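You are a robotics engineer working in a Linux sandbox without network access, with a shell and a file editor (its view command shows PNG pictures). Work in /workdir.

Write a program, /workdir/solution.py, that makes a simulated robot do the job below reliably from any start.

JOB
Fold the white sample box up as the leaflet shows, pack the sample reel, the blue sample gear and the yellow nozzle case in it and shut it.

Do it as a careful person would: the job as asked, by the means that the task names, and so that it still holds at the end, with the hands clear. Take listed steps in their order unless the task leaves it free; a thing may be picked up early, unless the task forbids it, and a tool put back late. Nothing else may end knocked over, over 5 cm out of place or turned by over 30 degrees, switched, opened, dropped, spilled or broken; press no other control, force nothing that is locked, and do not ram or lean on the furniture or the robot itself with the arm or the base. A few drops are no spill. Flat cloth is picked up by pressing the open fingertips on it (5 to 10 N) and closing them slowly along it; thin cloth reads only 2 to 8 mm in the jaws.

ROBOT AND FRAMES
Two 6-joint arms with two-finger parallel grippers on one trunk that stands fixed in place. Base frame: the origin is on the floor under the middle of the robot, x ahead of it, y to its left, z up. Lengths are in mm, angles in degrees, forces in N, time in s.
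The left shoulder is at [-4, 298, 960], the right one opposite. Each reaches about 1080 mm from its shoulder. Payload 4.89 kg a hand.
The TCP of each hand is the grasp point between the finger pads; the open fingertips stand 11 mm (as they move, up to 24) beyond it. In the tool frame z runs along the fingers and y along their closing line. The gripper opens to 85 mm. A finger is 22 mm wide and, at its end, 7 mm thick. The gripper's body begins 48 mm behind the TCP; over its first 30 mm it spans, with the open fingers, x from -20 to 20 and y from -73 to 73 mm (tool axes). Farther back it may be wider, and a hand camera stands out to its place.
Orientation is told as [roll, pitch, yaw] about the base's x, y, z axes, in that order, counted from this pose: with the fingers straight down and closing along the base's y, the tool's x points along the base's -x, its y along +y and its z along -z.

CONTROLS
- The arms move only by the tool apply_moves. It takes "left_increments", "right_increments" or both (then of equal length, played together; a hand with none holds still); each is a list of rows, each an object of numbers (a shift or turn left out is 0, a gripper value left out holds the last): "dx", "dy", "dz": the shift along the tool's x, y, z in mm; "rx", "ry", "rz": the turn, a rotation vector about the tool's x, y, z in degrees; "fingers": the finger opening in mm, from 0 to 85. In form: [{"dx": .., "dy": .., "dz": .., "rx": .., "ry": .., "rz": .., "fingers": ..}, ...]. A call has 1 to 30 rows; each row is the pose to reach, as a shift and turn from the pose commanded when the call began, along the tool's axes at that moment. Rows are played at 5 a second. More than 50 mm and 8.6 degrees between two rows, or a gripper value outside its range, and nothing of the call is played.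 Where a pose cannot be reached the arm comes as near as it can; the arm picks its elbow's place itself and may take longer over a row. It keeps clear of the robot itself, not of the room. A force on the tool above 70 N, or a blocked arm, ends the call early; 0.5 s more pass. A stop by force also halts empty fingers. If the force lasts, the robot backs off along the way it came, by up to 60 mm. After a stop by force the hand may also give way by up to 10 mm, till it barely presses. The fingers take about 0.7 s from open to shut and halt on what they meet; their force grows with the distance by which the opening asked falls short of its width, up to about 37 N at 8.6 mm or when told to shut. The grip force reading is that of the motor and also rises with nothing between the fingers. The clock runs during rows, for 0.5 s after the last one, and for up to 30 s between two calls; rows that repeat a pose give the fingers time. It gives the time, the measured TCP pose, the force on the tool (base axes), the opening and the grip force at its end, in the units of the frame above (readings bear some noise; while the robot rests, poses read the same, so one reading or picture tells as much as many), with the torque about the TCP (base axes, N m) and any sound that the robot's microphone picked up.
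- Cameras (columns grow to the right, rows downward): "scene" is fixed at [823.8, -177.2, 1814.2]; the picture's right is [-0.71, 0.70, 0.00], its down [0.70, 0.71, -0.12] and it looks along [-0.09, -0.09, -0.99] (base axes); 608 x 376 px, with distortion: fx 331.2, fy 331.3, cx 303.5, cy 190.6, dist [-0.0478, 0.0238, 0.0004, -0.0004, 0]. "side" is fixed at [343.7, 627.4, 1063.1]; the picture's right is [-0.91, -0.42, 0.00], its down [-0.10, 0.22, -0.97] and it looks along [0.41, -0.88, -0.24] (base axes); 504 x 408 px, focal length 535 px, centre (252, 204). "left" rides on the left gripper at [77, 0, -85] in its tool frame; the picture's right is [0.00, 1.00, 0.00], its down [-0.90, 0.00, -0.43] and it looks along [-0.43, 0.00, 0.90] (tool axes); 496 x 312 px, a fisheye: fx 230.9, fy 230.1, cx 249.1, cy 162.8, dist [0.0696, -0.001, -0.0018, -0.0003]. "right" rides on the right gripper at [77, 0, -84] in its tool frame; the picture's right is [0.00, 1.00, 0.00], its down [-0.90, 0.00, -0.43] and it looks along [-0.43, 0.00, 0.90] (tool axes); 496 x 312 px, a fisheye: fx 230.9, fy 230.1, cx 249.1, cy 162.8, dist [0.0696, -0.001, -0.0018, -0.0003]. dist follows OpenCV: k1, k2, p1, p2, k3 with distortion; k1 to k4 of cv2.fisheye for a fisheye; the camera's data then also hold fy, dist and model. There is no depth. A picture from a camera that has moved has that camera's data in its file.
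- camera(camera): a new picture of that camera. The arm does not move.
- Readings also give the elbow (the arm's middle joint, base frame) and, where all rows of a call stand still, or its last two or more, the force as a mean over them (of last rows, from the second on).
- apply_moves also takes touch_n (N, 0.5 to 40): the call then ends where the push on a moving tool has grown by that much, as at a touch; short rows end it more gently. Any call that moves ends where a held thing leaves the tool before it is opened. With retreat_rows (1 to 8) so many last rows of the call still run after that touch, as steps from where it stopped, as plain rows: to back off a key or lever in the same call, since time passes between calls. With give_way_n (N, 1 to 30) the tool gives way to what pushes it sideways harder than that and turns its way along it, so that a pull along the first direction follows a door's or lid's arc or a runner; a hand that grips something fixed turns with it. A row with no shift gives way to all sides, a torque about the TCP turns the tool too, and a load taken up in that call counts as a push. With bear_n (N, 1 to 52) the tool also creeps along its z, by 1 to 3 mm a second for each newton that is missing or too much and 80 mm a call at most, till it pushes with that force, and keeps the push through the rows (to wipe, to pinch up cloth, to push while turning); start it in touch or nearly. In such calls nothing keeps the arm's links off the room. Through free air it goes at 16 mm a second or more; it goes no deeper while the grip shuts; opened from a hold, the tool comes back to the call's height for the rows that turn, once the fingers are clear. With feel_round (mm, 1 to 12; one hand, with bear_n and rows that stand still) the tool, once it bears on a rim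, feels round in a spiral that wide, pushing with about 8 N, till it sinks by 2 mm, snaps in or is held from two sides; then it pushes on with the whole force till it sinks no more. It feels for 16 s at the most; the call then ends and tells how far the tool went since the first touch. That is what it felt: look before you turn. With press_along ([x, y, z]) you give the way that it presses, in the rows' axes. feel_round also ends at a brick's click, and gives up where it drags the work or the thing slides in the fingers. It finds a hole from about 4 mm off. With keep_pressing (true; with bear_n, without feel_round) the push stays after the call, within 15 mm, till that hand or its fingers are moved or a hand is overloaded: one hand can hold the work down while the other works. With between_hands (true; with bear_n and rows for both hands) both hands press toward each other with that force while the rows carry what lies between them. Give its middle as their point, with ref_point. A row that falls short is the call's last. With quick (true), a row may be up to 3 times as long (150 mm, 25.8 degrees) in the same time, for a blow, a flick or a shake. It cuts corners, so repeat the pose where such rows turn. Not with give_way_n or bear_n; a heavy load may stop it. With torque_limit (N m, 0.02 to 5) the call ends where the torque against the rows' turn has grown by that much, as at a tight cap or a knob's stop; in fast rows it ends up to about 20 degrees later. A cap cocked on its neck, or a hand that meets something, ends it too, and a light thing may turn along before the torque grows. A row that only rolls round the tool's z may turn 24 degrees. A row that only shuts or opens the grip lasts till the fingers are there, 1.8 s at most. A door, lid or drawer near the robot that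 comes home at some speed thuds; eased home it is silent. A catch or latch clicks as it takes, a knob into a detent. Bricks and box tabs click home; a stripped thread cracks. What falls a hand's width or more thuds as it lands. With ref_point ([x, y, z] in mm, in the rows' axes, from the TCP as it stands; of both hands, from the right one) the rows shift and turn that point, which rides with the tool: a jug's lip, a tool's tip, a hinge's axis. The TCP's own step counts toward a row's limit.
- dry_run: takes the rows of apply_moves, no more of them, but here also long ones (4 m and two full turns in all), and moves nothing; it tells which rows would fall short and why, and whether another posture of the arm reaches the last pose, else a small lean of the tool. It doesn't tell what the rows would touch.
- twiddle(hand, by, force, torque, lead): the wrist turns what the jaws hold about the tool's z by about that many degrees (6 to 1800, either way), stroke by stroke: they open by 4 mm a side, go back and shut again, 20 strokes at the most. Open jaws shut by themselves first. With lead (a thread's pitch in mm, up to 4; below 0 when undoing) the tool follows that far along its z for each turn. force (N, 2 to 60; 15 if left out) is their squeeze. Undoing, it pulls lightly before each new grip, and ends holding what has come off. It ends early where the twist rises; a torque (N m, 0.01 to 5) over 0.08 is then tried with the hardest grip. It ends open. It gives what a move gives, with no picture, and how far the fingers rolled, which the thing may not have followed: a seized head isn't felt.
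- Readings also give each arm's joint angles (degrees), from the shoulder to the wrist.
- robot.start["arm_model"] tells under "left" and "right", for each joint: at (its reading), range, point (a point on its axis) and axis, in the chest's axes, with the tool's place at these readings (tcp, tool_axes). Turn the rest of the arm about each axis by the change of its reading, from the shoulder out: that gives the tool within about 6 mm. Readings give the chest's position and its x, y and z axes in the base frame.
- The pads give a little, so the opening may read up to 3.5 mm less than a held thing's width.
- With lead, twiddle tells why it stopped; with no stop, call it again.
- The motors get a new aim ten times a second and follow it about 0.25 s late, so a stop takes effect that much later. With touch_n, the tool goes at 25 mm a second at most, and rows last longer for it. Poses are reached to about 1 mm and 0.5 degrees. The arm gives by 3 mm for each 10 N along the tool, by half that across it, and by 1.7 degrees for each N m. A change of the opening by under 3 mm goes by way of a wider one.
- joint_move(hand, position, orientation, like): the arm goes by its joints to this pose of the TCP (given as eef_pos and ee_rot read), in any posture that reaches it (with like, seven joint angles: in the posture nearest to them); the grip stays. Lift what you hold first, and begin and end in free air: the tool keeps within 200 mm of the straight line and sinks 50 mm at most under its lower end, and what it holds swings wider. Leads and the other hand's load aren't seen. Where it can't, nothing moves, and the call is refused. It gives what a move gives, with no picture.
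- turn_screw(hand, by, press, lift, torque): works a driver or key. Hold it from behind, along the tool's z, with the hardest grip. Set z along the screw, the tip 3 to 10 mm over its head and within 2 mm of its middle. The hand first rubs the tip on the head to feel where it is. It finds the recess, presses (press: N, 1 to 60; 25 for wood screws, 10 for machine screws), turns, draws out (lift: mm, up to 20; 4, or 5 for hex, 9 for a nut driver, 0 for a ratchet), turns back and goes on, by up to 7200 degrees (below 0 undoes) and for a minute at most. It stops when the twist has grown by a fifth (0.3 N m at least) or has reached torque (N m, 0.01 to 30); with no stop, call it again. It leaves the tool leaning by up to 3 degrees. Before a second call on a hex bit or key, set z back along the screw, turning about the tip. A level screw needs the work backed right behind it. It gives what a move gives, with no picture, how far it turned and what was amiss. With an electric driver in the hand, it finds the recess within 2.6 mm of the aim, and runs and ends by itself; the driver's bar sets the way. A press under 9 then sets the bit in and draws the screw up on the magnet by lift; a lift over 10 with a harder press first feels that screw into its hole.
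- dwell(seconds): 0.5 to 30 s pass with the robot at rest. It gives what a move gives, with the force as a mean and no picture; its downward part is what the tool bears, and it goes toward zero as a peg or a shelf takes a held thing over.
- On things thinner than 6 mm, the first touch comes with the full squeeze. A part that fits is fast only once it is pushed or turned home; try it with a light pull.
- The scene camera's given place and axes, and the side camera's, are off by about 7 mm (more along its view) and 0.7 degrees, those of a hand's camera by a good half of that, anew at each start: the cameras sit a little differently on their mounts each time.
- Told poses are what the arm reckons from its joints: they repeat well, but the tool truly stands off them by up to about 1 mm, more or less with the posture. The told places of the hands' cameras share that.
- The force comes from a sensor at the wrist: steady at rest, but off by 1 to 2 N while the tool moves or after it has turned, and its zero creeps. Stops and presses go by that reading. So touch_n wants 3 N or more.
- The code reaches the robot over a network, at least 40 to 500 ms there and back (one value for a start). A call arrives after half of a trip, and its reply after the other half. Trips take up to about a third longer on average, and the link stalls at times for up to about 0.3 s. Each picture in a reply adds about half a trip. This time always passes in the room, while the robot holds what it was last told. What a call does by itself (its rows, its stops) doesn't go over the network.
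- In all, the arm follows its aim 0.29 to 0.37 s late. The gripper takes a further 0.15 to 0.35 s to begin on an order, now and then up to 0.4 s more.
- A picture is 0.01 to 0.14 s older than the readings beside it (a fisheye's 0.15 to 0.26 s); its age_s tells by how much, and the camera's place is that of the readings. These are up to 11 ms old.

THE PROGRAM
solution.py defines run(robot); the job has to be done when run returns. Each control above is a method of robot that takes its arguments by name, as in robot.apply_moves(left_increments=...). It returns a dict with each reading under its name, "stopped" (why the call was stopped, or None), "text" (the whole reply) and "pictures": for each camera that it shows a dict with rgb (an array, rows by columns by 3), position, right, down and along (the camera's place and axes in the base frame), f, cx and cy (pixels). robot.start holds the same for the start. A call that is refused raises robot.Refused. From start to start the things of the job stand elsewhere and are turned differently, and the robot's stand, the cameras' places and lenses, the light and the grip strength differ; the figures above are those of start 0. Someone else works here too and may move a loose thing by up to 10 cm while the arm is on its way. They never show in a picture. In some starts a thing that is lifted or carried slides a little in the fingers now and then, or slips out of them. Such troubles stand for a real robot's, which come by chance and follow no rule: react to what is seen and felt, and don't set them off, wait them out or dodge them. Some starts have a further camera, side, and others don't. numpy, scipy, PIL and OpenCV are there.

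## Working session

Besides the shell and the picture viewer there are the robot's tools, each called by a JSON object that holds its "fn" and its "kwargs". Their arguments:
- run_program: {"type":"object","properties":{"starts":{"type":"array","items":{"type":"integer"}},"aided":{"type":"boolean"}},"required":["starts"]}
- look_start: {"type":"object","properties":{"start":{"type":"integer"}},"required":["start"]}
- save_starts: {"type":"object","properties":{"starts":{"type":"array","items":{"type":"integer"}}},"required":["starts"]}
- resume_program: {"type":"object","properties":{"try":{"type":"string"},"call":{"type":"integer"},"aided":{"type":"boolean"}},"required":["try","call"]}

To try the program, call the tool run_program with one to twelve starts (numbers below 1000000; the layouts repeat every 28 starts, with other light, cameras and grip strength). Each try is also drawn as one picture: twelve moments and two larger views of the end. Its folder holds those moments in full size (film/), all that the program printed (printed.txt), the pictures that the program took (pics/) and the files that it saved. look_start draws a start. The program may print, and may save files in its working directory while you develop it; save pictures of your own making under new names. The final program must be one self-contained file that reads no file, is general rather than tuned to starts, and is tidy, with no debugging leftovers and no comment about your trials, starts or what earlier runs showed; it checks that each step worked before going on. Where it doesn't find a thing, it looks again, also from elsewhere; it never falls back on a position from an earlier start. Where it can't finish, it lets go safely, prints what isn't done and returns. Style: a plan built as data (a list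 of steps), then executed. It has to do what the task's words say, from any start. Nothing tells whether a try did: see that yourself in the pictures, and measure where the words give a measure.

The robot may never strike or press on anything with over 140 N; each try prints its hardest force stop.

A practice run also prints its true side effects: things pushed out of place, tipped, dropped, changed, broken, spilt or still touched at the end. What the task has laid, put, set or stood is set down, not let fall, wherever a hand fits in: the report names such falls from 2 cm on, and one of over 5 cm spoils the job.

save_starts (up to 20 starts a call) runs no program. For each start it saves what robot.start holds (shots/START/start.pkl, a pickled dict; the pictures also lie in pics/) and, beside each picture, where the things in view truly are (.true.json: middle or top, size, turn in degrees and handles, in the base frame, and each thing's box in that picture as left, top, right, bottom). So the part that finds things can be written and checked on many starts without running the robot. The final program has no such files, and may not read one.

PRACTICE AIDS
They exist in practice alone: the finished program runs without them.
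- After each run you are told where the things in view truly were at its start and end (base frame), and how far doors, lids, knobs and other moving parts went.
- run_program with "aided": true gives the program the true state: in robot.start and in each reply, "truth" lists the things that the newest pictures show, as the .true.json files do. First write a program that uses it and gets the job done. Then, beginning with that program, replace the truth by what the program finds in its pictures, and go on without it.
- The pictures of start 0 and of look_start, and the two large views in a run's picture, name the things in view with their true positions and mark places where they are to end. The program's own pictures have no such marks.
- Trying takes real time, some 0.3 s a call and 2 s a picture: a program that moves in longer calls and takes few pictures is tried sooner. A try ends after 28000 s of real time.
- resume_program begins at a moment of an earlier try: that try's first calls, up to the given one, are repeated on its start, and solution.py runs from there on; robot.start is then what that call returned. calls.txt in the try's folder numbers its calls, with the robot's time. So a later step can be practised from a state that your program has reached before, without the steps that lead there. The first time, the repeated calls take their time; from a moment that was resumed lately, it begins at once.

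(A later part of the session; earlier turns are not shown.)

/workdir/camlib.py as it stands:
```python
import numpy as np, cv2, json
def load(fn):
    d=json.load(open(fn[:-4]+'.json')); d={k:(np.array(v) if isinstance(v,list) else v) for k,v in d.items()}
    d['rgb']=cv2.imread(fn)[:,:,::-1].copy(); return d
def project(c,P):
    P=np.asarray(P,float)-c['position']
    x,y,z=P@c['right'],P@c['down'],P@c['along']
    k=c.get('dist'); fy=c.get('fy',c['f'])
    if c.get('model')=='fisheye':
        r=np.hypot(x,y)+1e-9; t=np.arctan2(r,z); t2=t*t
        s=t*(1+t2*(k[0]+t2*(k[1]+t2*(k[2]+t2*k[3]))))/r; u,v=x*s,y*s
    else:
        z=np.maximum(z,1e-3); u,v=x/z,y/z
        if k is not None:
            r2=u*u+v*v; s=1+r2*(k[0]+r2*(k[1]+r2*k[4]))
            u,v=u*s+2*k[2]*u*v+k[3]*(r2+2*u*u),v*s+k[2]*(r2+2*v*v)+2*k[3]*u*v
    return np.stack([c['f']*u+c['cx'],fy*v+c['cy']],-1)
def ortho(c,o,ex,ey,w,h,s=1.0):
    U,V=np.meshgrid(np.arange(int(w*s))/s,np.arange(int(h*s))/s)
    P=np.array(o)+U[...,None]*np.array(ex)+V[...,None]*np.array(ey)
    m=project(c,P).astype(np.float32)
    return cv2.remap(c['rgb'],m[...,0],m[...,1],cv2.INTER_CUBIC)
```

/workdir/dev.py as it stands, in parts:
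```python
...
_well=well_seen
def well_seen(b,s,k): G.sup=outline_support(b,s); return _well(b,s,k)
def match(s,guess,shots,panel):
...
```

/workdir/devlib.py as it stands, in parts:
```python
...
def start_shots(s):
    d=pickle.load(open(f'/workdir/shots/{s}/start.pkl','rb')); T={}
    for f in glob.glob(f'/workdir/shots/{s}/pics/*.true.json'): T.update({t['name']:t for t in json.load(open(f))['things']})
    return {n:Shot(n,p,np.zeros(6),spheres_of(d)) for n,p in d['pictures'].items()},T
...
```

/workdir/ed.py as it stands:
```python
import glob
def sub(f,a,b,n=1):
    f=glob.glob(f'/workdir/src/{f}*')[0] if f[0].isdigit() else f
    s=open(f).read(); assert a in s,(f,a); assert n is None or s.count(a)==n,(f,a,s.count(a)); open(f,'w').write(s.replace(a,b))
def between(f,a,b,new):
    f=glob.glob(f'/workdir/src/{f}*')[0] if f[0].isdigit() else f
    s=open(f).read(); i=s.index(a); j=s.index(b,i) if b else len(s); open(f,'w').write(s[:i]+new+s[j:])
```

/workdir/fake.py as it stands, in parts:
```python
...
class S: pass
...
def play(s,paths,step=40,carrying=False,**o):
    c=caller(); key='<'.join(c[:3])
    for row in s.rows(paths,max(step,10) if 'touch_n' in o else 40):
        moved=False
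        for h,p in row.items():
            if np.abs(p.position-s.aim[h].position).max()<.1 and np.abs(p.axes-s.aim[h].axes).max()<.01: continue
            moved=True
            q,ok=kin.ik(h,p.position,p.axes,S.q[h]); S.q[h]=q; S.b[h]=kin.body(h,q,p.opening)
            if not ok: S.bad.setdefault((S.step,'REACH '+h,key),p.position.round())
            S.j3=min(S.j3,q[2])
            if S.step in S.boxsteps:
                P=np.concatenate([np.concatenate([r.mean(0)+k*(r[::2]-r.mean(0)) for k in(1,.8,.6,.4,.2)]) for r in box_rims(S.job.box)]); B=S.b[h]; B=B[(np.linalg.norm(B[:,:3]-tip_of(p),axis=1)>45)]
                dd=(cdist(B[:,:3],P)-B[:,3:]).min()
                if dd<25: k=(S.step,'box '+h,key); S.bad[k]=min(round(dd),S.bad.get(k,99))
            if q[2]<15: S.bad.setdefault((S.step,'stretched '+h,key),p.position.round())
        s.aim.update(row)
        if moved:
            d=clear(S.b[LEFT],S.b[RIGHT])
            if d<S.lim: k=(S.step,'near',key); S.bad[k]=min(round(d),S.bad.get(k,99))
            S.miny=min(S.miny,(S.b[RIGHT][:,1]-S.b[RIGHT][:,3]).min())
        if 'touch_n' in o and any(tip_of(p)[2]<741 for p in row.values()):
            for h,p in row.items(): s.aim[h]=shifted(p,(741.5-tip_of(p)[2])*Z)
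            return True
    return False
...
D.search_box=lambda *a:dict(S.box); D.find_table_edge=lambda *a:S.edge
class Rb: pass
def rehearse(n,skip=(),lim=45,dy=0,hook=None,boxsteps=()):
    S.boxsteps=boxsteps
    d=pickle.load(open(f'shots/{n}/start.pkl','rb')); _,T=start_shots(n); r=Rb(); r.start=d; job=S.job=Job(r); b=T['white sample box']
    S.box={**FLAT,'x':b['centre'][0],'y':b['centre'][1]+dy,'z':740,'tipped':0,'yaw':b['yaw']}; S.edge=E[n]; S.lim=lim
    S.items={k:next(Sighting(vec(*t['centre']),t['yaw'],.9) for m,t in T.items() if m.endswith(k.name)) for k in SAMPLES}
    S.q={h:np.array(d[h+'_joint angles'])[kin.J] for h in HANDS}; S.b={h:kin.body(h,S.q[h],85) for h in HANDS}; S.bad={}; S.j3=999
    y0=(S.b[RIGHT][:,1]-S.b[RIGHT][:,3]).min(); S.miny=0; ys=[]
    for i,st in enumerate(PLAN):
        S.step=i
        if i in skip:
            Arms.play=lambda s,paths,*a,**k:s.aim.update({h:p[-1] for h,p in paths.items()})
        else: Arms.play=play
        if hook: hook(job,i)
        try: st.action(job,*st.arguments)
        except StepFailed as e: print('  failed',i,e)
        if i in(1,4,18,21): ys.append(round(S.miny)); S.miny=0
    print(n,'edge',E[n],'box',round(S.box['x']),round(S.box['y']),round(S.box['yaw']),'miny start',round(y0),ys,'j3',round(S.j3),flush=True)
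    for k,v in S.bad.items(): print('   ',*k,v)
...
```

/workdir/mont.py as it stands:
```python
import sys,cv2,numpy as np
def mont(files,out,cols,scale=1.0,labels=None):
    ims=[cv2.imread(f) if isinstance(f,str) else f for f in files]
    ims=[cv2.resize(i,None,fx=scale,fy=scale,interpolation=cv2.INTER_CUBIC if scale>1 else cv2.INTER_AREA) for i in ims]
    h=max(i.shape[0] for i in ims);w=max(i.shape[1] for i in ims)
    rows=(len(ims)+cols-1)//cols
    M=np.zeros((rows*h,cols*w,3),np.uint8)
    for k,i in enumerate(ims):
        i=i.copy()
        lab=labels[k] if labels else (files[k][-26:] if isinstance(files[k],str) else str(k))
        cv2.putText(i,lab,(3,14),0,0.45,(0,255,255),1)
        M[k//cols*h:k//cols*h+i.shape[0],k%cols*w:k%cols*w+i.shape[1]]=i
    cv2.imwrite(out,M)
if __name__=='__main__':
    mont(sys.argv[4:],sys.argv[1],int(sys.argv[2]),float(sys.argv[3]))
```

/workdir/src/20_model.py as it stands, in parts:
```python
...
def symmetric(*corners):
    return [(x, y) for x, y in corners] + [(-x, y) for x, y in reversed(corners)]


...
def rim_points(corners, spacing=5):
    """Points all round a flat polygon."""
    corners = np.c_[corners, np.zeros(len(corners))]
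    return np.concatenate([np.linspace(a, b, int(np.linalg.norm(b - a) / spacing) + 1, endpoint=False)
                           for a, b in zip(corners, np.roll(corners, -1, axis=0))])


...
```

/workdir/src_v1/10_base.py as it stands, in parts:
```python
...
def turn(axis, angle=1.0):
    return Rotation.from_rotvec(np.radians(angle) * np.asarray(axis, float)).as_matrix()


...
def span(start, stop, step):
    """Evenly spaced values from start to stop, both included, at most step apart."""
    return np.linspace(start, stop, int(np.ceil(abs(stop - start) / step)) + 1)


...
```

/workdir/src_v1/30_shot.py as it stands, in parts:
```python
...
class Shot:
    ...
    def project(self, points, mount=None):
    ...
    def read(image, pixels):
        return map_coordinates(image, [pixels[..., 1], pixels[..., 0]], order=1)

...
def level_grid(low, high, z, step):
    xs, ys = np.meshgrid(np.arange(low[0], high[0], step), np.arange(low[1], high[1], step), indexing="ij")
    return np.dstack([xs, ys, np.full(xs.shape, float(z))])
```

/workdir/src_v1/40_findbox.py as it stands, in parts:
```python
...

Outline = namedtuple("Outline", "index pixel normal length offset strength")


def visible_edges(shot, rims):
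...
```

View /workdir/runs/043_start84/film.png

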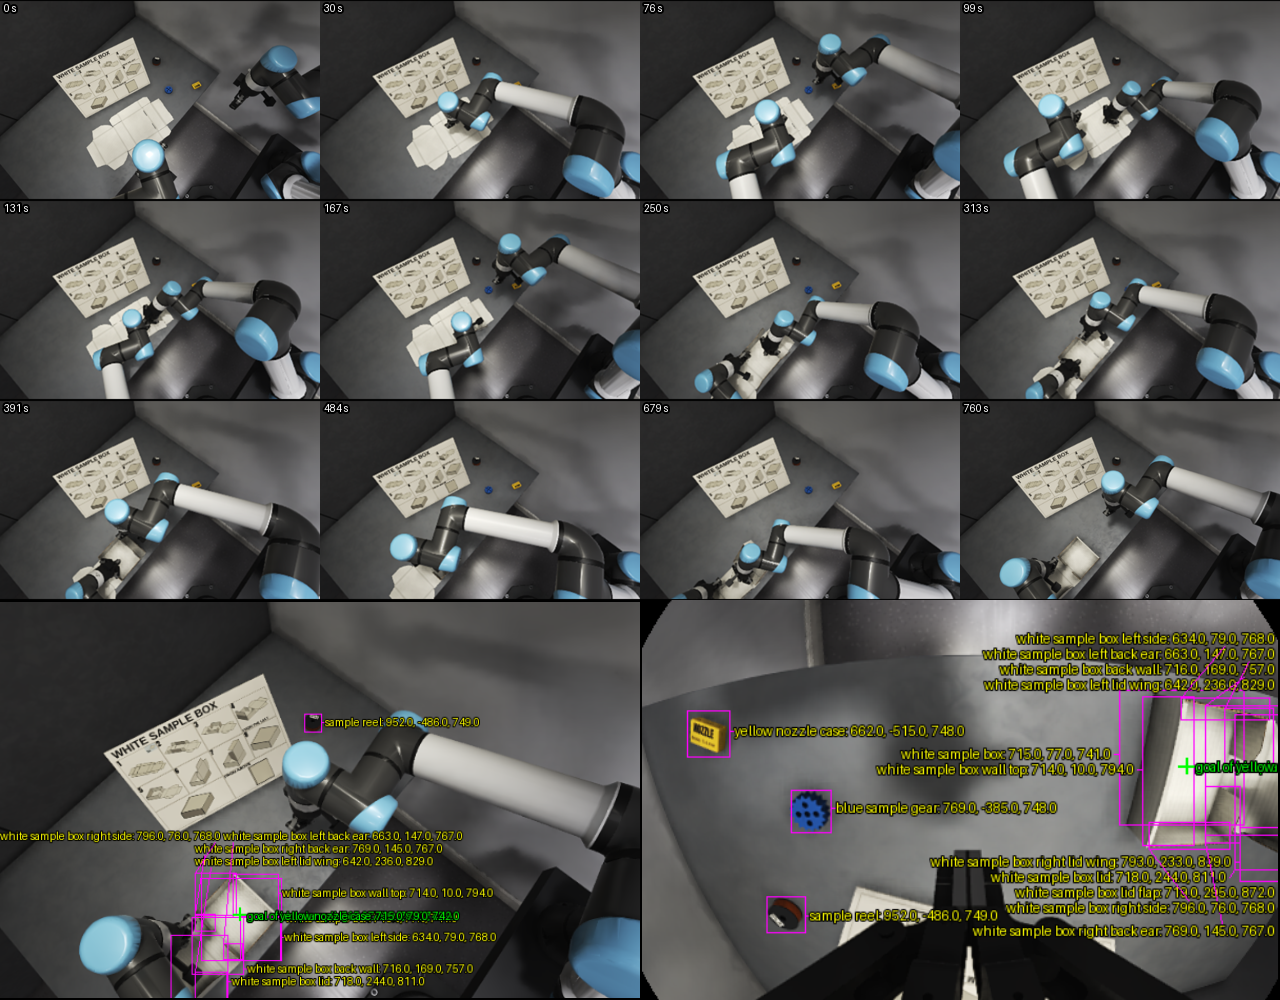

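```bash
cd /workdir && sed -n '345,349p' runs/043_start84/calls.txt | cut -c1-400; tail -15 runs/043_start84/calls.txt | cut -c1-300; grep -h TOUCH runs/042_start8[46]/log.txt runs/040*/log.txt runs/041*/log.txt | cut -c1-130 | awk '{print $2,$3,$8}' | sort | head -120
```

```text
345 737.4 s camera
346 739.0 s apply_moves
347 741.3 s apply_moves
348 743.2 s apply_moves
349 744.6 s apply_moves
344 737.3 s dwell
345 737.4 s camera
346 739.0 s apply_moves
347 741.3 s apply_moves
348 743.2 s apply_moves
349 744.6 s apply_moves
350 746.0 s apply_moves
351 747.2 s apply_moves
352 751.4 s apply_moves
353 754.9 s apply_moves
354 756.0 s dwell
355 756.1 s camera
356 758.2 s apply_moves
357 759.4 s dwell
358 759.5 s camera
calibrate_cameras:51<attempt:52 R[0.3,-0.7,-1.1]F[0.3,-0.2,1.6]w0.0 20
calibrate_cameras:51<attempt:52 R[0.6,-0.1,-4.3]F[0.9,0.0,0.7]w0.0 21
fold_panel:47<attempt:52 L[-0.1,318.0,0.1]F[-0.2,-0.6,1.4]w0.0 5
fold_panel:47<attempt:52 L[140.4,220.5,0.2]F[0.5,0.1,0.7]w0.0 5
fold_panel:47<attempt:52 R[-0.2,-196.9,0.3]F[-0.1,-0.5,0.4]w0.0 5
fold_panel:47<attempt:52 R[0.2,-196.3,0.1]F[-0.6,-0.4,1.1]w0.0 5
fold_panel:47<fold_side:64 L[-150.9,19.4,-0.6]F[-0.3,-0.5,1.1]w0.0 5
fold_panel:47<fold_side:64 L[-151.6,20.3,0.0]F[0.9,0.0,1.8]w0.0 5
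fold_panel:47<fold_side:64 L[151.4,19.9,-0.6]F[0.2,0.4,1.2]w0.0 5
fold_panel:47<fold_side:64 L[151.7,20.9,-0.2]F[-0.2,-1.4,0.6]w0.0 5
hold<fold_ear:70 L[-0.8,10.3,7.4]F[-0.1,0.0,1.2]w0.0 17
hold<fold_ear:70 L[0.5,9.6,7.8]F[0.1,-0.2,1.8]w0.0 17
hold<fold_panel:27 R[-0.1,145.6,7.0]F[-0.3,0.4,1.2]w0.0 17
hold<fold_panel:27 R[-0.6,-30.0,8.4]F[0.0,-0.1,0.6]w0.0 17
hold<fold_panel:27 R[0.0,-30.1,7.5]F[0.2,0.2,1.9]w0.0 17
hold<fold_panel:27 R[0.4,-29.7,8.1]F[0.1,0.0,1.4]w0.0 17
hold<fold_panel:27 R[0.4,-29.7,8.1]F[0.4,-0.1,1.9]w0.0 16
lock_front_wall:157<attempt:52 L[29.5,-64.8,57.8]F[0.6,1.8,1.7]w0.0 5
lock_front_wall:157<attempt:52 L[29.6,-67.1,59.0]F[0.2,-0.2,2.1]w0.0 5
set_down:92<pack:34 R[-12.2,32.3,3.6]F[-0.4,0.0,0.9]w47.6 row
set_down:92<pack:34 R[-12.4,-26.8,2.4]F[0.7,0.7,1.6]w53.6 row
set_down:92<pack:34 R[42.5,4.2,4.6]F[0.2,1.2,0.9]w32.0 row
set_down:92<park:110 R[111.5,-328.7,4.2]F[0.7,-0.5,0.9]w47.6 row
square_sides:91<lock_front_wall:148 R[-90.8,-40.7,38.0]F[-1.1,-0.1,-0.5]w0.0 in
square_sides:91<lock_front_wall:148 R[-91.9,-39.9,38.0]F[-0.2,-0.1,-0.7]w0.0 in
square_sides:91<lock_front_wall:148 R[92.6,-40.1,37.2]F[-0.6,0.5,-0.4]w0.0 in
square_sides:91<lock_front_wall:148 R[93.3,-40.1,37.9]F[2.1,-0.9,-0.5]w0.0 in
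square_sides:91<raise_front_wall:105 R[-90.8,-40.4,38.1]F[-0.3,0.0,-0.7]w0.0 row
square_sides:91<raise_front_wall:105 R[-91.7,-39.8,38.0]F[-1.4,-0.1,-0.1]w0.0 row
square_sides:91<raise_front_wall:105 R[92.8,-39.4,37.6]F[0.5,0.0,-0.7]w0.0 row
square_sides:91<raise_front_wall:105 R[92.8,-40.0,37.3]F[2.4,0.3,0.0]w0.0 rowgrep: runs/040*/log.txt: No such file or directory
```

```bash
cd /workdir && cat > solution.py <<'EOF'
def run(robot):
    print(robot.start['text'][:900])
    for c in ('right','scene','left'): robot.camera(camera=c)
    for i in range(5):
        r=robot.apply_moves(right_increments=[dict(dz=2.8,dx=1)]*3); print(r['right_eef_pos'],r['right_force'],r['right_moment'],r['stopped'])
    print([t for t in r['truth'] if 'leaflet' in t['name']])
EOF
grep -n -A22 "def hand" kin.py
```

```text
26:def hand(w):
27-    tip=np.sqrt(57.5**2-(w/2-5.7)**2)-33; S=[]; k=w/85; d=(55.5+7*k,-64-23.6*k)
28-    for s in(-1,1):
29-        for x in(-1,0,1):
30-            S+=[caps((7.5*x,s*(w/2+3.7),tip-3.7),(7.5*x,s*(w/2+3.7),tip-36),3.8),caps((7*x,s*(w/2+7),tip-38),(7*x,s*(w/2+25.5),tip-51),7),
31-                caps((13*x,s*(w/2+7.5),tip-44.5),(13*x,s*13.2,-77.5),7),caps((6*x,s*(w/2+25.5),tip-51),(6*x,s*d[0],d[1]),7),caps((6*x,s*30,-83.5),(6*x,s*d[0],d[1]),8)]
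32-        S+=[caps((-17,s*28,-82),(17,s*28,-82),15)]
33-    S+=[caps((-17,0,-80),(17,0,-80),15),caps((0,0,-115),(0,0,-140),39),caps((0,0,-150),(0,0,-265),41),caps((-42,0,-85),(-42,0,-108),17),caps((38,0,-118),(75,0,-98),6)]
34-    for x in (-7,7): S+=[caps((82+x*.9,-14,-96+x*.43),(82+x*.9,14,-96+x*.43),15)]
35-    return np.concatenate(S)
36-def body(h,q,w):
37-    t,R,P,A=fk(h,q); Hd=hand(w); Hd[:,:3]=Hd[:,:3]@R.T+t
38-    wc=t-242*R[:,2]; n=(P[4]-P[3]); n/=np.linalg.norm(n); m=(P[4]-wc)/100
39-    e=P[2]+n*((P[1]-P[2])@n)
40-    return np.concatenate([Hd,caps(wc,P[4]+20*m,42),caps(P[4],P[3]-20*n,42),caps(P[3],P[2],39),caps(P[2],e+15*n,58),caps(e,P[1],48)])
41-def clear(a,b):
42-    D=np.linalg.norm(a[:,None,:3]-b[None,:,:3],axis=2)-a[:,None,3]-b[None,:,3]; i,j=np.unravel_index(D.argmin(),D.shape)
43-    return D[i,j],(a[i,:3]+b[j,:3])/2
```

{"fn": "resume_program", "kwargs": {"try": "043_start84", "call": 347, "aided": true}}

```text
start 84: the program ran to its end; ended at 749 s after 8 calls; force stops 0; side effects: kit box leaflet is still touched; picture: runs/044_start84/film.png
truly, at the start (base frame, mm): white sample box middle [754.0, -116.0, 741.0], turned -15.0 degrees; sample reel middle [952.0, -486.0, 749.0], turned 25.0 degrees; white sample box inside top [754.0, -115.0, 742.0], turned -15.0 degrees; blue sample gear middle [769.0, -385.0, 748.0], turned 1.0 degrees; yellow nozzle case middle [662.0, -515.0, 748.0], turned 68.0 degrees; white sample box left side middle [650.0, -88.0, 741.0], turned to -0.0 degrees (shut 90.0, open 0.0); white sample box left back ear middle [675.0, 4.0, 741.0], turned to 0.0 degrees (shut 90.0, open 0.0); white sample box left front ear middle [625.0, -182.0, 741.0], turned to -0.0 degrees (shut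 90.0, open 0.0); white sample box left lid wing middle [709.0, 95.0, 741.0], turned to 0.0 degrees (shut 90.0, open 0.0); white sample box back wall middle [779.0, -23.0, 741.0], turned to -0.0 degrees (shut 90.0, open 0.0); white sample box front wall middle [729.0, -209.0, 741.0], turned to -0.0 degrees (shut 90.0, open 0.0); white sample box lid middle [803.0, 66.0, 741.0], turned to 0.0 degrees (shut 90.0, open 0.0); white sample box wall top middle [722.0, -237.0, 741.0], turned to -0.0 degrees (shut 90.0, open 0.0); white sample box inner wall middle [714.0, -265.0, 741.0], turned to -0.0 degrees (shut 90.0, open 0.0); white sample box lid flap middle [826.0, 151.0, 741.0], turned to 0.0 degrees (shut 90.0, open 0.0); white sample box right side middle [858.0, -144.0, 741.0], turned to -0.0 degrees (shut 90.0, open 0.0)
truly, at the end (base frame, mm): white sample box middle [715.0, 77.0, 741.0], turned -1.0 degrees; sample reel middle [952.0, -486.0, 749.0], turned 25.0 degrees; white sample box inside top [715.0, 79.0, 742.0], turned -1.0 degrees; blue sample gear middle [769.0, -385.0, 748.0], turned 1.0 degrees; yellow nozzle case middle [662.0, -515.0, 748.0], turned 68.0 degrees; white sample box lid flap middle [719.0, 295.0, 872.0], turned to 60.1 degrees (shut 90.0, open 0.0); white sample box lid middle [718.0, 244.0, 811.0], turned to -0.6 degrees (shut 90.0, open 0.0); white sample box left lid wing middle [642.0, 236.0, 829.0], turned to 94.2 degrees (shut 90.0, open 0.0); white sample box right lid wing middle [793.0, 233.0, 829.0], turned to 95.0 degrees (shut 90.0, open 0.0); box leaflet middle [1046.0, -176.0, 873.0], turned -108.0 degrees; white sample box back wall middle [716.0, 169.0, 757.0], turned to 36.2 degrees (shut 90.0, open 0.0); white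 sample box left back ear middle [663.0, 147.0, 767.0], turned to 86.8 degrees (shut 90.0, open 0.0); white sample box right back ear middle [769.0, 145.0, 767.0], turned to 86.7 degrees (shut 90.0, open 0.0)
truly, parts that move: white sample box left side turns from 90 (shut) to 0 (open) degrees: -0 at the start, -0 to 90.1 on the way, 90 at the end; white sample box left back ear turns from 90 (shut) to 0 (open) degrees: 0 at the start, 0 to 87.3 on the way, 86.8 at the end; white sample box left front ear turns from 90 (shut) to 0 (open) degrees: -0 at the start, -0 to 89.6 on the way, 89.6 at the end; white sample box left lid wing turns from 90 (shut) to 0 (open) degrees: 0 at the start, 0 to 157.8 on the way, 94.2 at the end; white sample box back wall turns from 90 (shut) to 0 (open) degrees: -0 at the start, -0 to 39.5 on the way, 36.2 at the end; white sample box front wall turns from 90 (shut) to 0 (open) degrees: -0 at the start, -0 to 89.5 on the way, 89.5 at the end; white sample box lid turns from 90 (shut) to 0 (open) degrees: 0 at the start, -0.6 to 0.2 on the way, -0.6 at the end; white sample box wall top turns from 90 (shut) to 0 (open) degrees: -0 at the start, -0 to 92.3 on the way, 91.9 at the end
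time: 741.3
left_eef_pos: [705.5, 480.2, 959.9]
left_ee_rot: [0.0, 0.0, -0.2]
left_force: [2.6, -1.6, -3.8]
left_moment: [0.19, 0.47, 0.04]
left_width: 0.0
left_grasp_force: 19.4
left_joint angles: [-17.3, 23.7, 0.0, 88.3, 112.1, 90.0, -17.4]
left_elbow: [224.9, 464.0, 1349.1]
right_eef_pos: [952.1, -478.1, 803.1]
right_ee_rot: [0.1, -20.8, -79.8]
right_force: [0.6, 0.5, 0.0]
right_moment: [-0.08, 0.09, -0.02]
right_width: 79.9
right_grasp_force: 0.1
right_joint angles: [-7.1, 66.8, 0.0, 39.4, 112.8, 109.8, 71.6]
right_elbow: [449.1, -460.9, 1127.0]
right joints allow a turn about the tool's z of: [100.0, -240.0]
chest position: [-0.0, 0.0, 959.9]
chest axes: [[1.0, 0.0, 0.0], [0.0, 1.0, 0.0], [0.0, 0.0, 1.0]]
stopped in row 8 (right hand): the force on the tool changed by as much as was asked; the commanded pose now lies on the row's line, as far along as the tool got
[951.6, -478.2, 800.3] [-0.2, -0.2, 1.5] [0.13, 0.03, 0.07] None
[951.0, -478.9, 797.7] [-0.2, -1.0, 0.8] [0.17, 0.03, 0.08] None
[951.1, -478.8, 795.4] [-1.5, -0.8, 2.7] [0.31, -0.03, 0.19] None
[951.2, -478.7, 791.7] [-0.7, -1.5, 2.1] [0.35, 0.01, 0.14] None
[951.5, -479.1, 788.7] [-0.3, -1.4, 0.9] [0.17, 0.02, 0.07] None
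[{'name': 'box leaflet', 'centre': [1046.0, -176.0, 873.0], 'size': [420.0, 193.0, 265.0], 'yaw': -108.0, 'tilt': 0, 'foot_top_z': [740.0, 1005.0]}]
```

```bash
cd /workdir && cat > /tmp/e.py <<'EOF'
from ed import *
sub('fake.py','''            S.j3=min(S.j3,q[2])
''','''            S.j3=min(S.j3,q[2])
            if S.leaf is not None:
                B=S.b[h]; B=B[B[:,0]>S.leaf[:,0].min()-120]
                if len(B):
                    dd=(S.tree.query(B[:,:3])[0]-B[:,3]).min()
                    if dd<S.leaflim: k=(S.step,'LEAF '+h,key); S.bad[k]=min(round(dd),S.bad.get(k,99))
''')
sub('fake.py','''    S.q={h:np''','''    l=next((t for m,t in T.items() if 'leaflet' in m),None); S.leaf=l and leaflet(l); S.tree=l and cKDTree(S.leaf); S.leaflim=leaflim
    if items: S.items.update(items)
    S.q={h:np''')
sub('fake.py','hook=None,boxsteps=()):','hook=None,boxsteps=(),leaflim=35,items=None):')
sub('fake.py','class Rb: pass','''class Rb: pass
from scipy.spatial import cKDTree
def leaflet(l):
    P=np.array([(u,-96.5+135*s,265*s) for u in range(-210,211,6) for s in np.linspace(0,1,50)])
    return P@turn(Z,l['yaw']).T+(*l['centre'][:2],740)''')
EOF
PYTHONPATH=. python3 /tmp/e.py; cat > /tmp/l.py <<'EOF'
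from devlib import *
E=[602,503,553,597,502,454,451,500,451,552,406,504,456,502,549,553,451,603,406,405,602,548,405,403,603,401,451,553]
for n in range(28):
    _,T=start_shots(n); l=next((t for m,t in T.items() if 'leaflet' in m),None)
    c=l and (np.array([(210,-96.5,0),(-210,-96.5,0)])@turn(Z,l['yaw']).T+l['centre']-(E[n],0,0))[:,:2].round().astype(int).tolist()
    print(n,E[n],l and (l['yaw'],l['size']),c,[(int(t['centre'][0]-E[n]),int(t['centre'][1])) for k in SAMPLES for m,t in T.items() if m.endswith(k.name)])
EOF
PYTHONPATH=. python3 /tmp/l.py; nproc
```

```text
2
  File "/tmp/l.py", line 1, in <module>
    from devlib import *
  File "/workdir/devlib.py", line 2, in <module>
    for f in sorted(glob.glob('/workdir/src/*.py')): exec(compile(open(f).read(),f,'exec'))
                                                     ~~~~^^^^^^^^^^^^^^^^^^^^^^^^^^^^^^^^^^
  File "/workdir/src/10_base.py", line 11, in <module>
    import cv2
ModuleNotFoundError: No module named 'cv2'
```

```bash
cd /workdir; cp /tmp/l.py l.py; python3 l.py
```

```text
0 602 None None [(350, -486), (167, -385), (60, -515)]
1 503 None None [(228, -285), (209, -389), (71, -248)]
2 553 None None [(75, -406), (205, -446), (377, -309)]
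3 597 None None [(233, -321), (236, -453), (84, -349)]
4 502 None None [(143, -273), (151, -363), (275, -313)]
5 454 None None [(433, -350), (128, -373), (349, -314)]
6 451 None None [(384, -221), (256, -461), (144, -351)]
7 500 None None [(276, -510), (180, -468), (69, -452)]
8 451 None None [(126, -367), (282, -313), (354, -290)]
9 552 None None [(256, -445), (205, -269), (170, -352)]
10 406 None None [(59, -275), (291, -252), (186, -370)]
11 504 None None [(265, -286), (89, -385), (165, -333)]
12 456 None None [(182, -388), (282, -288), (103, -415)]
13 502 None None [(277, -300), (303, -451), (92, -267)]
14 549 None None [(242, -405), (104, -257), (345, -229)]
15 553 None None [(219, -371), (292, -455), (201, -490)]
16 451 None None [(81, -205), (219, -217), (87, -295)]
17 603 None None [(145, -330), (258, -301), (188, -517)]
18 406 (-92.0, [420.0, 193.0, 265.0]) [[346, -226], [361, 194]] [(113, -365), (300, -430), (37, -364)]
19 405 None None [(246, -262), (130, -208), (240, -388)]
20 602 None None [(346, -385), (251, -378), (171, -437)]
21 548 None None [(177, -369), (89, -309), (78, -403)]
22 405 None None [(280, -415), (208, -248), (370, -181)]
23 403 None None [(195, -359), (36, -247), (127, -455)]
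24 603 None None [(242, -372), (207, -244), (148, -412)]
25 401 None None [(355, -215), (313, -330), (242, -399)]
26 451 None None [(371, -246), (144, -231), (258, -267)]
27 553 None None [(440, -263), (294, -302), (68, -404)]
```

```bash
cd /workdir && python3 - <<'EOF'
from devlib import *
ims=[]
for n in range(28):
    S,T=start_shots(n); s=S['scene'] if isinstance(S,dict) else next(x for x in S if x.name=='scene')
    im=cv2.resize(np.uint8(s.rgb),(380,235),interpolation=cv2.INTER_AREA); cv2.putText(im,str(n),(3,18),0,.6,(255,0,0),2); ims.append(im)
cv2.imwrite('v/a.png',np.vstack([np.hstack(ims[i:i+4]) for i in range(0,28,4)])[...,::-1])
EOF
grep -ho "leaflet\[[^]]*\]" -r runs/*/log.txt | sort | uniq -c | sort -rn | head -0; for d in runs/*/; do x=$(grep -ho -m1 "leaflet\[[^]]*\]" $d/log.txt 2>/dev/null); [ -n "$x" ] && echo "$(( ${d##*start} % 28 )) $x" 2>/dev/null; done 2>/dev/null | head -0; grep -o -m1 "leaflet\[[^]]*\]" runs/*/log.txt | sed 's/runs.[0-9]*_start//; s/.log.txt:/ /' | awk '{print $1%28,$2}' | sort -nu
```

```text
0 leaflet[1039,-180,873,-109,0]
1 leaflet[1079,-91,873,-94,0]
6 leaflet[1003,-131,873,-89,0]
7 leaflet[1033,-114,873,-84,0]
11 leaflet[1004,-72,873,-82,0]
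12 leaflet[914,145,873,-92,0]
17 leaflet[1166,-128,873,-84,0]
20 leaflet[1155,-27,873,-82,0]
23 leaflet[940,-121,873,-98,0]
26 leaflet[986,-6,873,-92,0]
27 leaflet[1093,13,873,-94,0]
```

View /workdir/v/a.png

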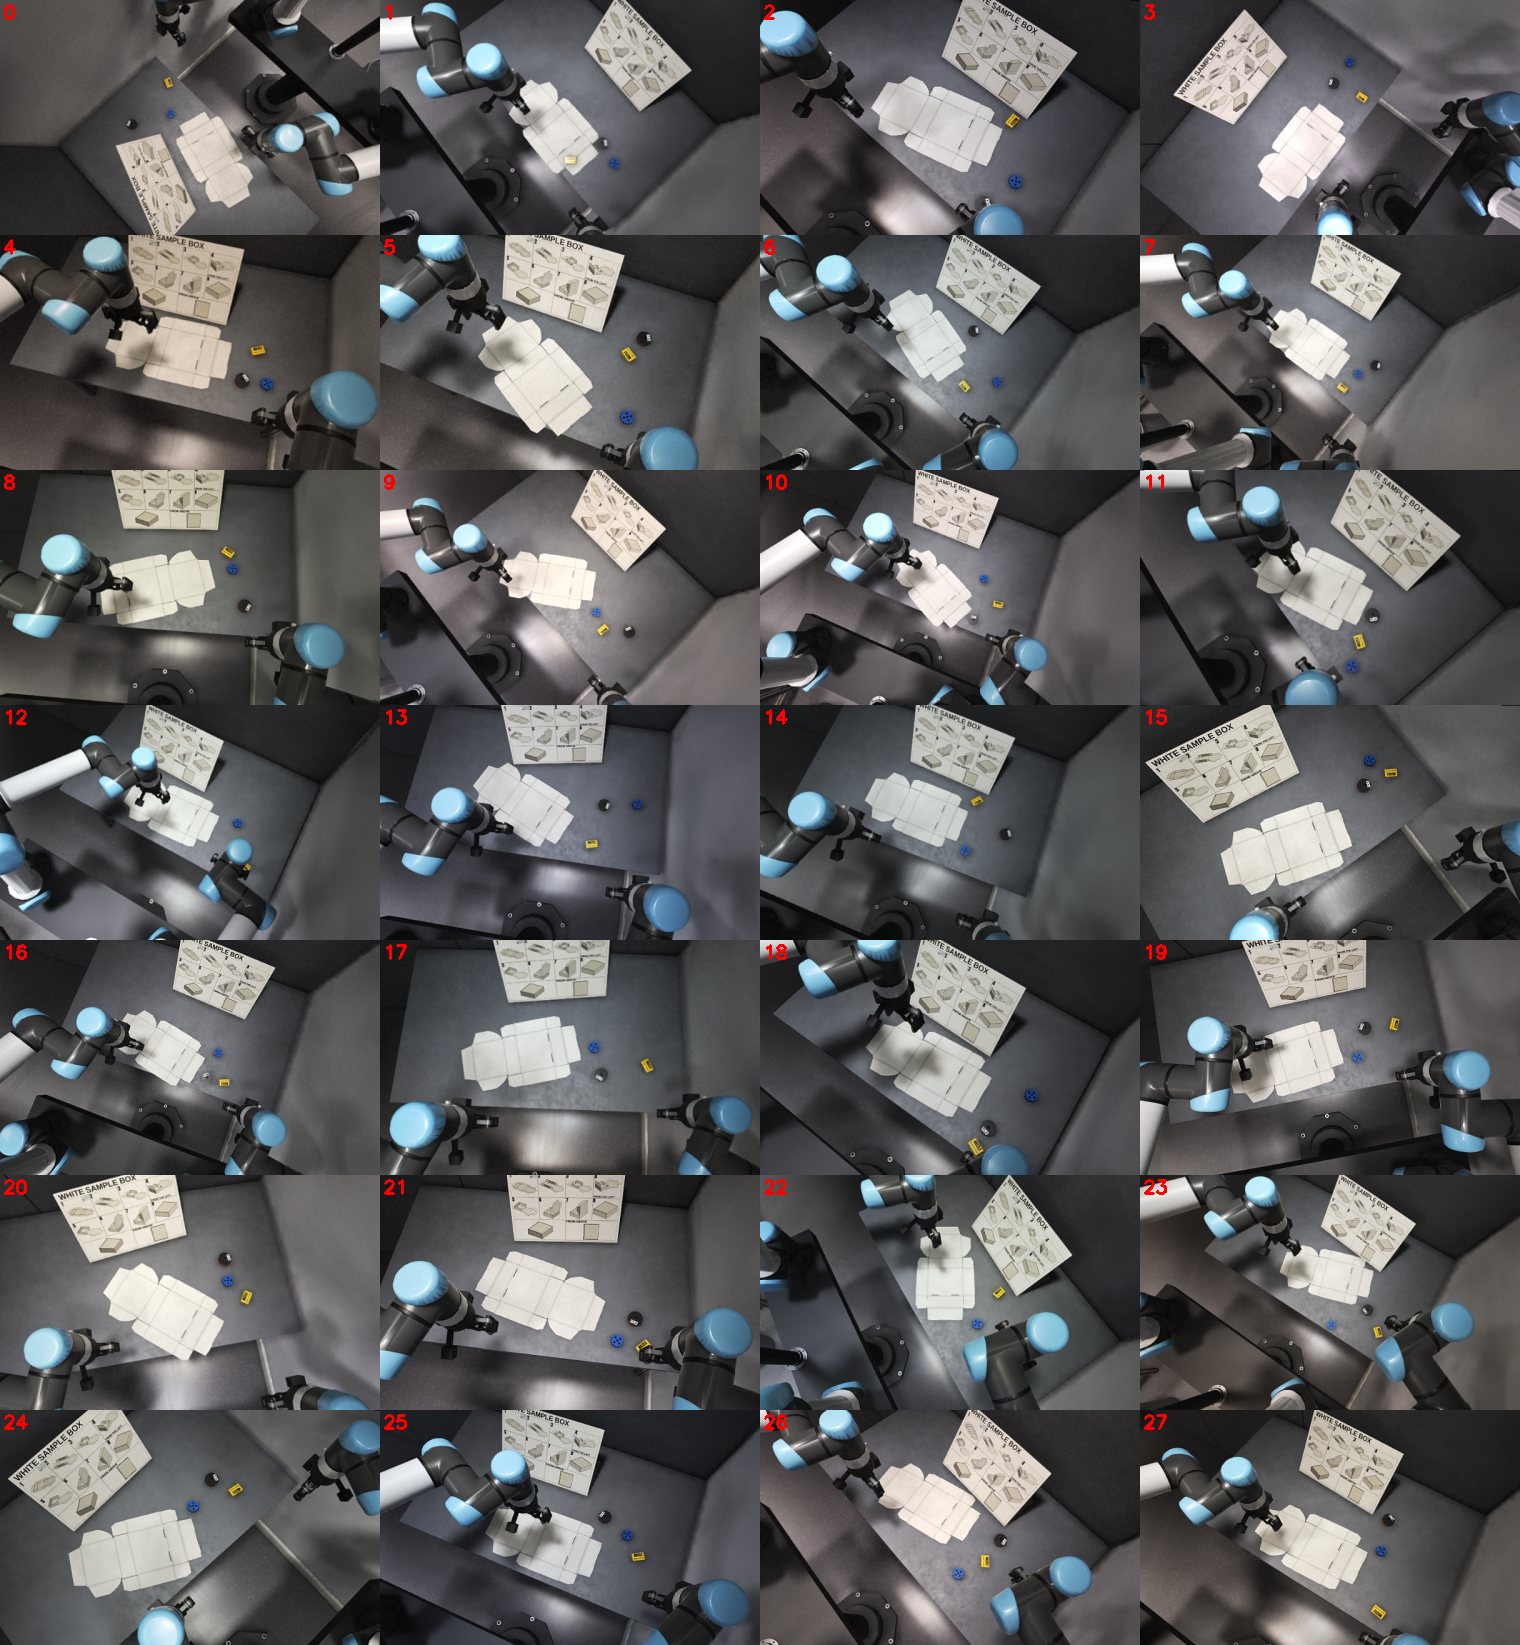

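```bash
cd /workdir && cat > /tmp/e.py <<'EOF'
from ed import *
sub('40','''def well_seen(''','''def find_leaflet(box, shots):
    """Points all over the leaflet, a bright sheet that leans back on its stand behind the box."""
    def sheet(feet, yaw, across, up):
        return feet[..., None, :] + np.c_[up, across, 0 * up] @ (turn(Z, yaw) @ turn(Y, -LEAFLET_SLOPE)).T

    def contrast(shot, yaw):
        inside, outside = (shot.read(shot.brightness, shot.project(sheet(feet, yaw, *line.T))) for line in lines)
        return np.clip(np.log((inside + 1) / (outside + 1)) * (outside > 0), 0, 0.5).sum(axis=1)

    half, square = LEAFLET_SIZE / 2, rim_points(symmetric((1, -1), (1, 1)), 0.3)[:, :2]
    lines = [square * (half + margin) + (0, half[1]) for margin in (-10, 10)]
    feet = level_grid((box["x"], -400), (box["x"] + 500, 400), box["z"], 10).reshape(-1, 3)
    scores = {yaw: sum(contrast(shot, yaw) for shot in shots) for yaw in range(-30, 31, 3)}
    yaw = max(scores, key=lambda yaw: scores[yaw].max())
    across, up = np.meshgrid(span(-half[0], half[0], 15), span(0, 2 * half[1], 15))
    return sheet(feet[scores[yaw].argmax()], yaw, across.ravel(), up.ravel())


def well_seen(''')
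sub('40','''Outline = namedtuple("Outline", "index pixel normal length offset strength")
''','''Outline = namedtuple("Outline", "index pixel normal length offset strength")
LEAFLET_SIZE, LEAFLET_SLOPE = vec(420, 297), 62
''')
EOF
PYTHONPATH=. python3 /tmp/e.py; cat > l.py <<'EOF'
from devlib import *
import time
E=[602,503,553,597,502,454,451,500,451,552,406,504,456,502,549,553,451,603,406,405,602,548,405,403,603,401,451,553]
K={0:(1039,-180,-109),1:(1079,-91,-94),6:(1003,-131,-89),7:(1033,-114,-84),11:(1004,-72,-82),12:(914,145,-92),17:(1166,-128,-84),20:(1155,-27,-82),23:(940,-121,-98),26:(986,-6,-92),27:(1093,13,-94)}
ims=[];out={}
for n in range(28):
    S,T=start_shots(n); S=list(S.values()) if isinstance(S,dict) else S; s=next(x for x in S if x.name=='scene'); b=T['white sample box']
    t=time.time(); L=find_leaflet({'x':b['centre'][0],'z':740},[x for x in S if x.name!='side']); t=time.time()-t; out[n]=L
    k=K.get(n); c=k and (np.array([(210,-96.5,0),(-210,-96.5,0)])@turn(Z,k[2]).T+(*k[:2],0)-L[[0,28]])[:,:2].round().tolist()
    print(n,(L[[0,28],:2]-(E[n],0)).round().tolist(),c,round(t,1))
    im=np.uint8(s.rgb).copy(); cv2.polylines(im,[np.int32(s.project(L[[0,28,-1,-29]]))],1,(255,0,0)); ims.append(cv2.resize(im,(280,173),interpolation=cv2.INTER_AREA))
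pickle.dump(out,open('leaflets.pkl','wb'))
cv2.imwrite('v/a.png',np.vstack([np.hstack(ims[i:i+4]) for i in range(0,28,4)])[...,::-1])
EOF
python3 l.py
```

```text
0 [[298.0, -343.0], [406.0, 63.0]] [[-20.0, -4.0], [8.0, -13.0]] 1.0
1 [[473.0, -290.0], [495.0, 130.0]] [[-8.0, -4.0], [-1.0, -4.0]] 0.7
2 [[434.0, -340.0], [434.0, 80.0]] None 0.7
3 [[515.0, -290.0], [493.0, 130.0]] None 0.8
4 [[352.0, -180.0], [374.0, 240.0]] None 0.8
5 [[414.0, -190.0], [414.0, 230.0]] None 0.8
6 [[457.0, -340.0], [435.0, 80.0]] [[2.0, -3.0], [17.0, -2.0]] 0.7
7 [[470.0, -319.0], [426.0, 99.0]] [[-11.0, -14.0], [-11.0, -14.0]] 0.8
8 [[452.0, -220.0], [430.0, 200.0]] None 0.8
9 [[468.0, -210.0], [490.0, 210.0]] None 0.8
10 [[453.0, -180.0], [453.0, 240.0]] None 0.8
11 [[439.0, -287.0], [373.0, 127.0]] [[-5.0, -6.0], [2.0, -5.0]] 0.8
12 [[366.0, -70.0], [366.0, 350.0]] [[-12.0, 8.0], [3.0, 8.0]] 0.8
13 [[487.0, -267.0], [421.0, 147.0]] None 0.8
14 [[413.0, -270.0], [413.0, 150.0]] None 0.8
15 [[422.0, -169.0], [466.0, 249.0]] None 0.8
16 [[456.0, -290.0], [456.0, 130.0]] None 0.8
17 [[500.0, -347.0], [434.0, 67.0]] [[-11.0, 0.0], [11.0, 3.0]] 0.8
18 [[348.0, -230.0], [370.0, 190.0]] None 0.8
19 [[424.0, -310.0], [424.0, 110.0]] None 0.8
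20 [[461.0, -239.0], [417.0, 179.0]] [[26.0, -10.0], [11.0, -11.0]] 0.8
21 [[505.0, -289.0], [461.0, 129.0]] None 0.8
22 [[441.0, -230.0], [463.0, 190.0]] None 0.8
23 [[410.0, -317.0], [476.0, 97.0]] [[2.0, 2.0], [-5.0, 3.0]] 0.8
24 [[493.0, -259.0], [449.0, 159.0]] None 0.8
25 [[435.0, -120.0], [413.0, 300.0]] None 0.8
26 [[435.0, -190.0], [457.0, 230.0]] [[-4.0, -23.0], [-11.0, -22.0]] 0.8
27 [[431.0, -190.0], [453.0, 230.0]] [[-2.0, -0.0], [5.0, -0.0]] 0.8
```

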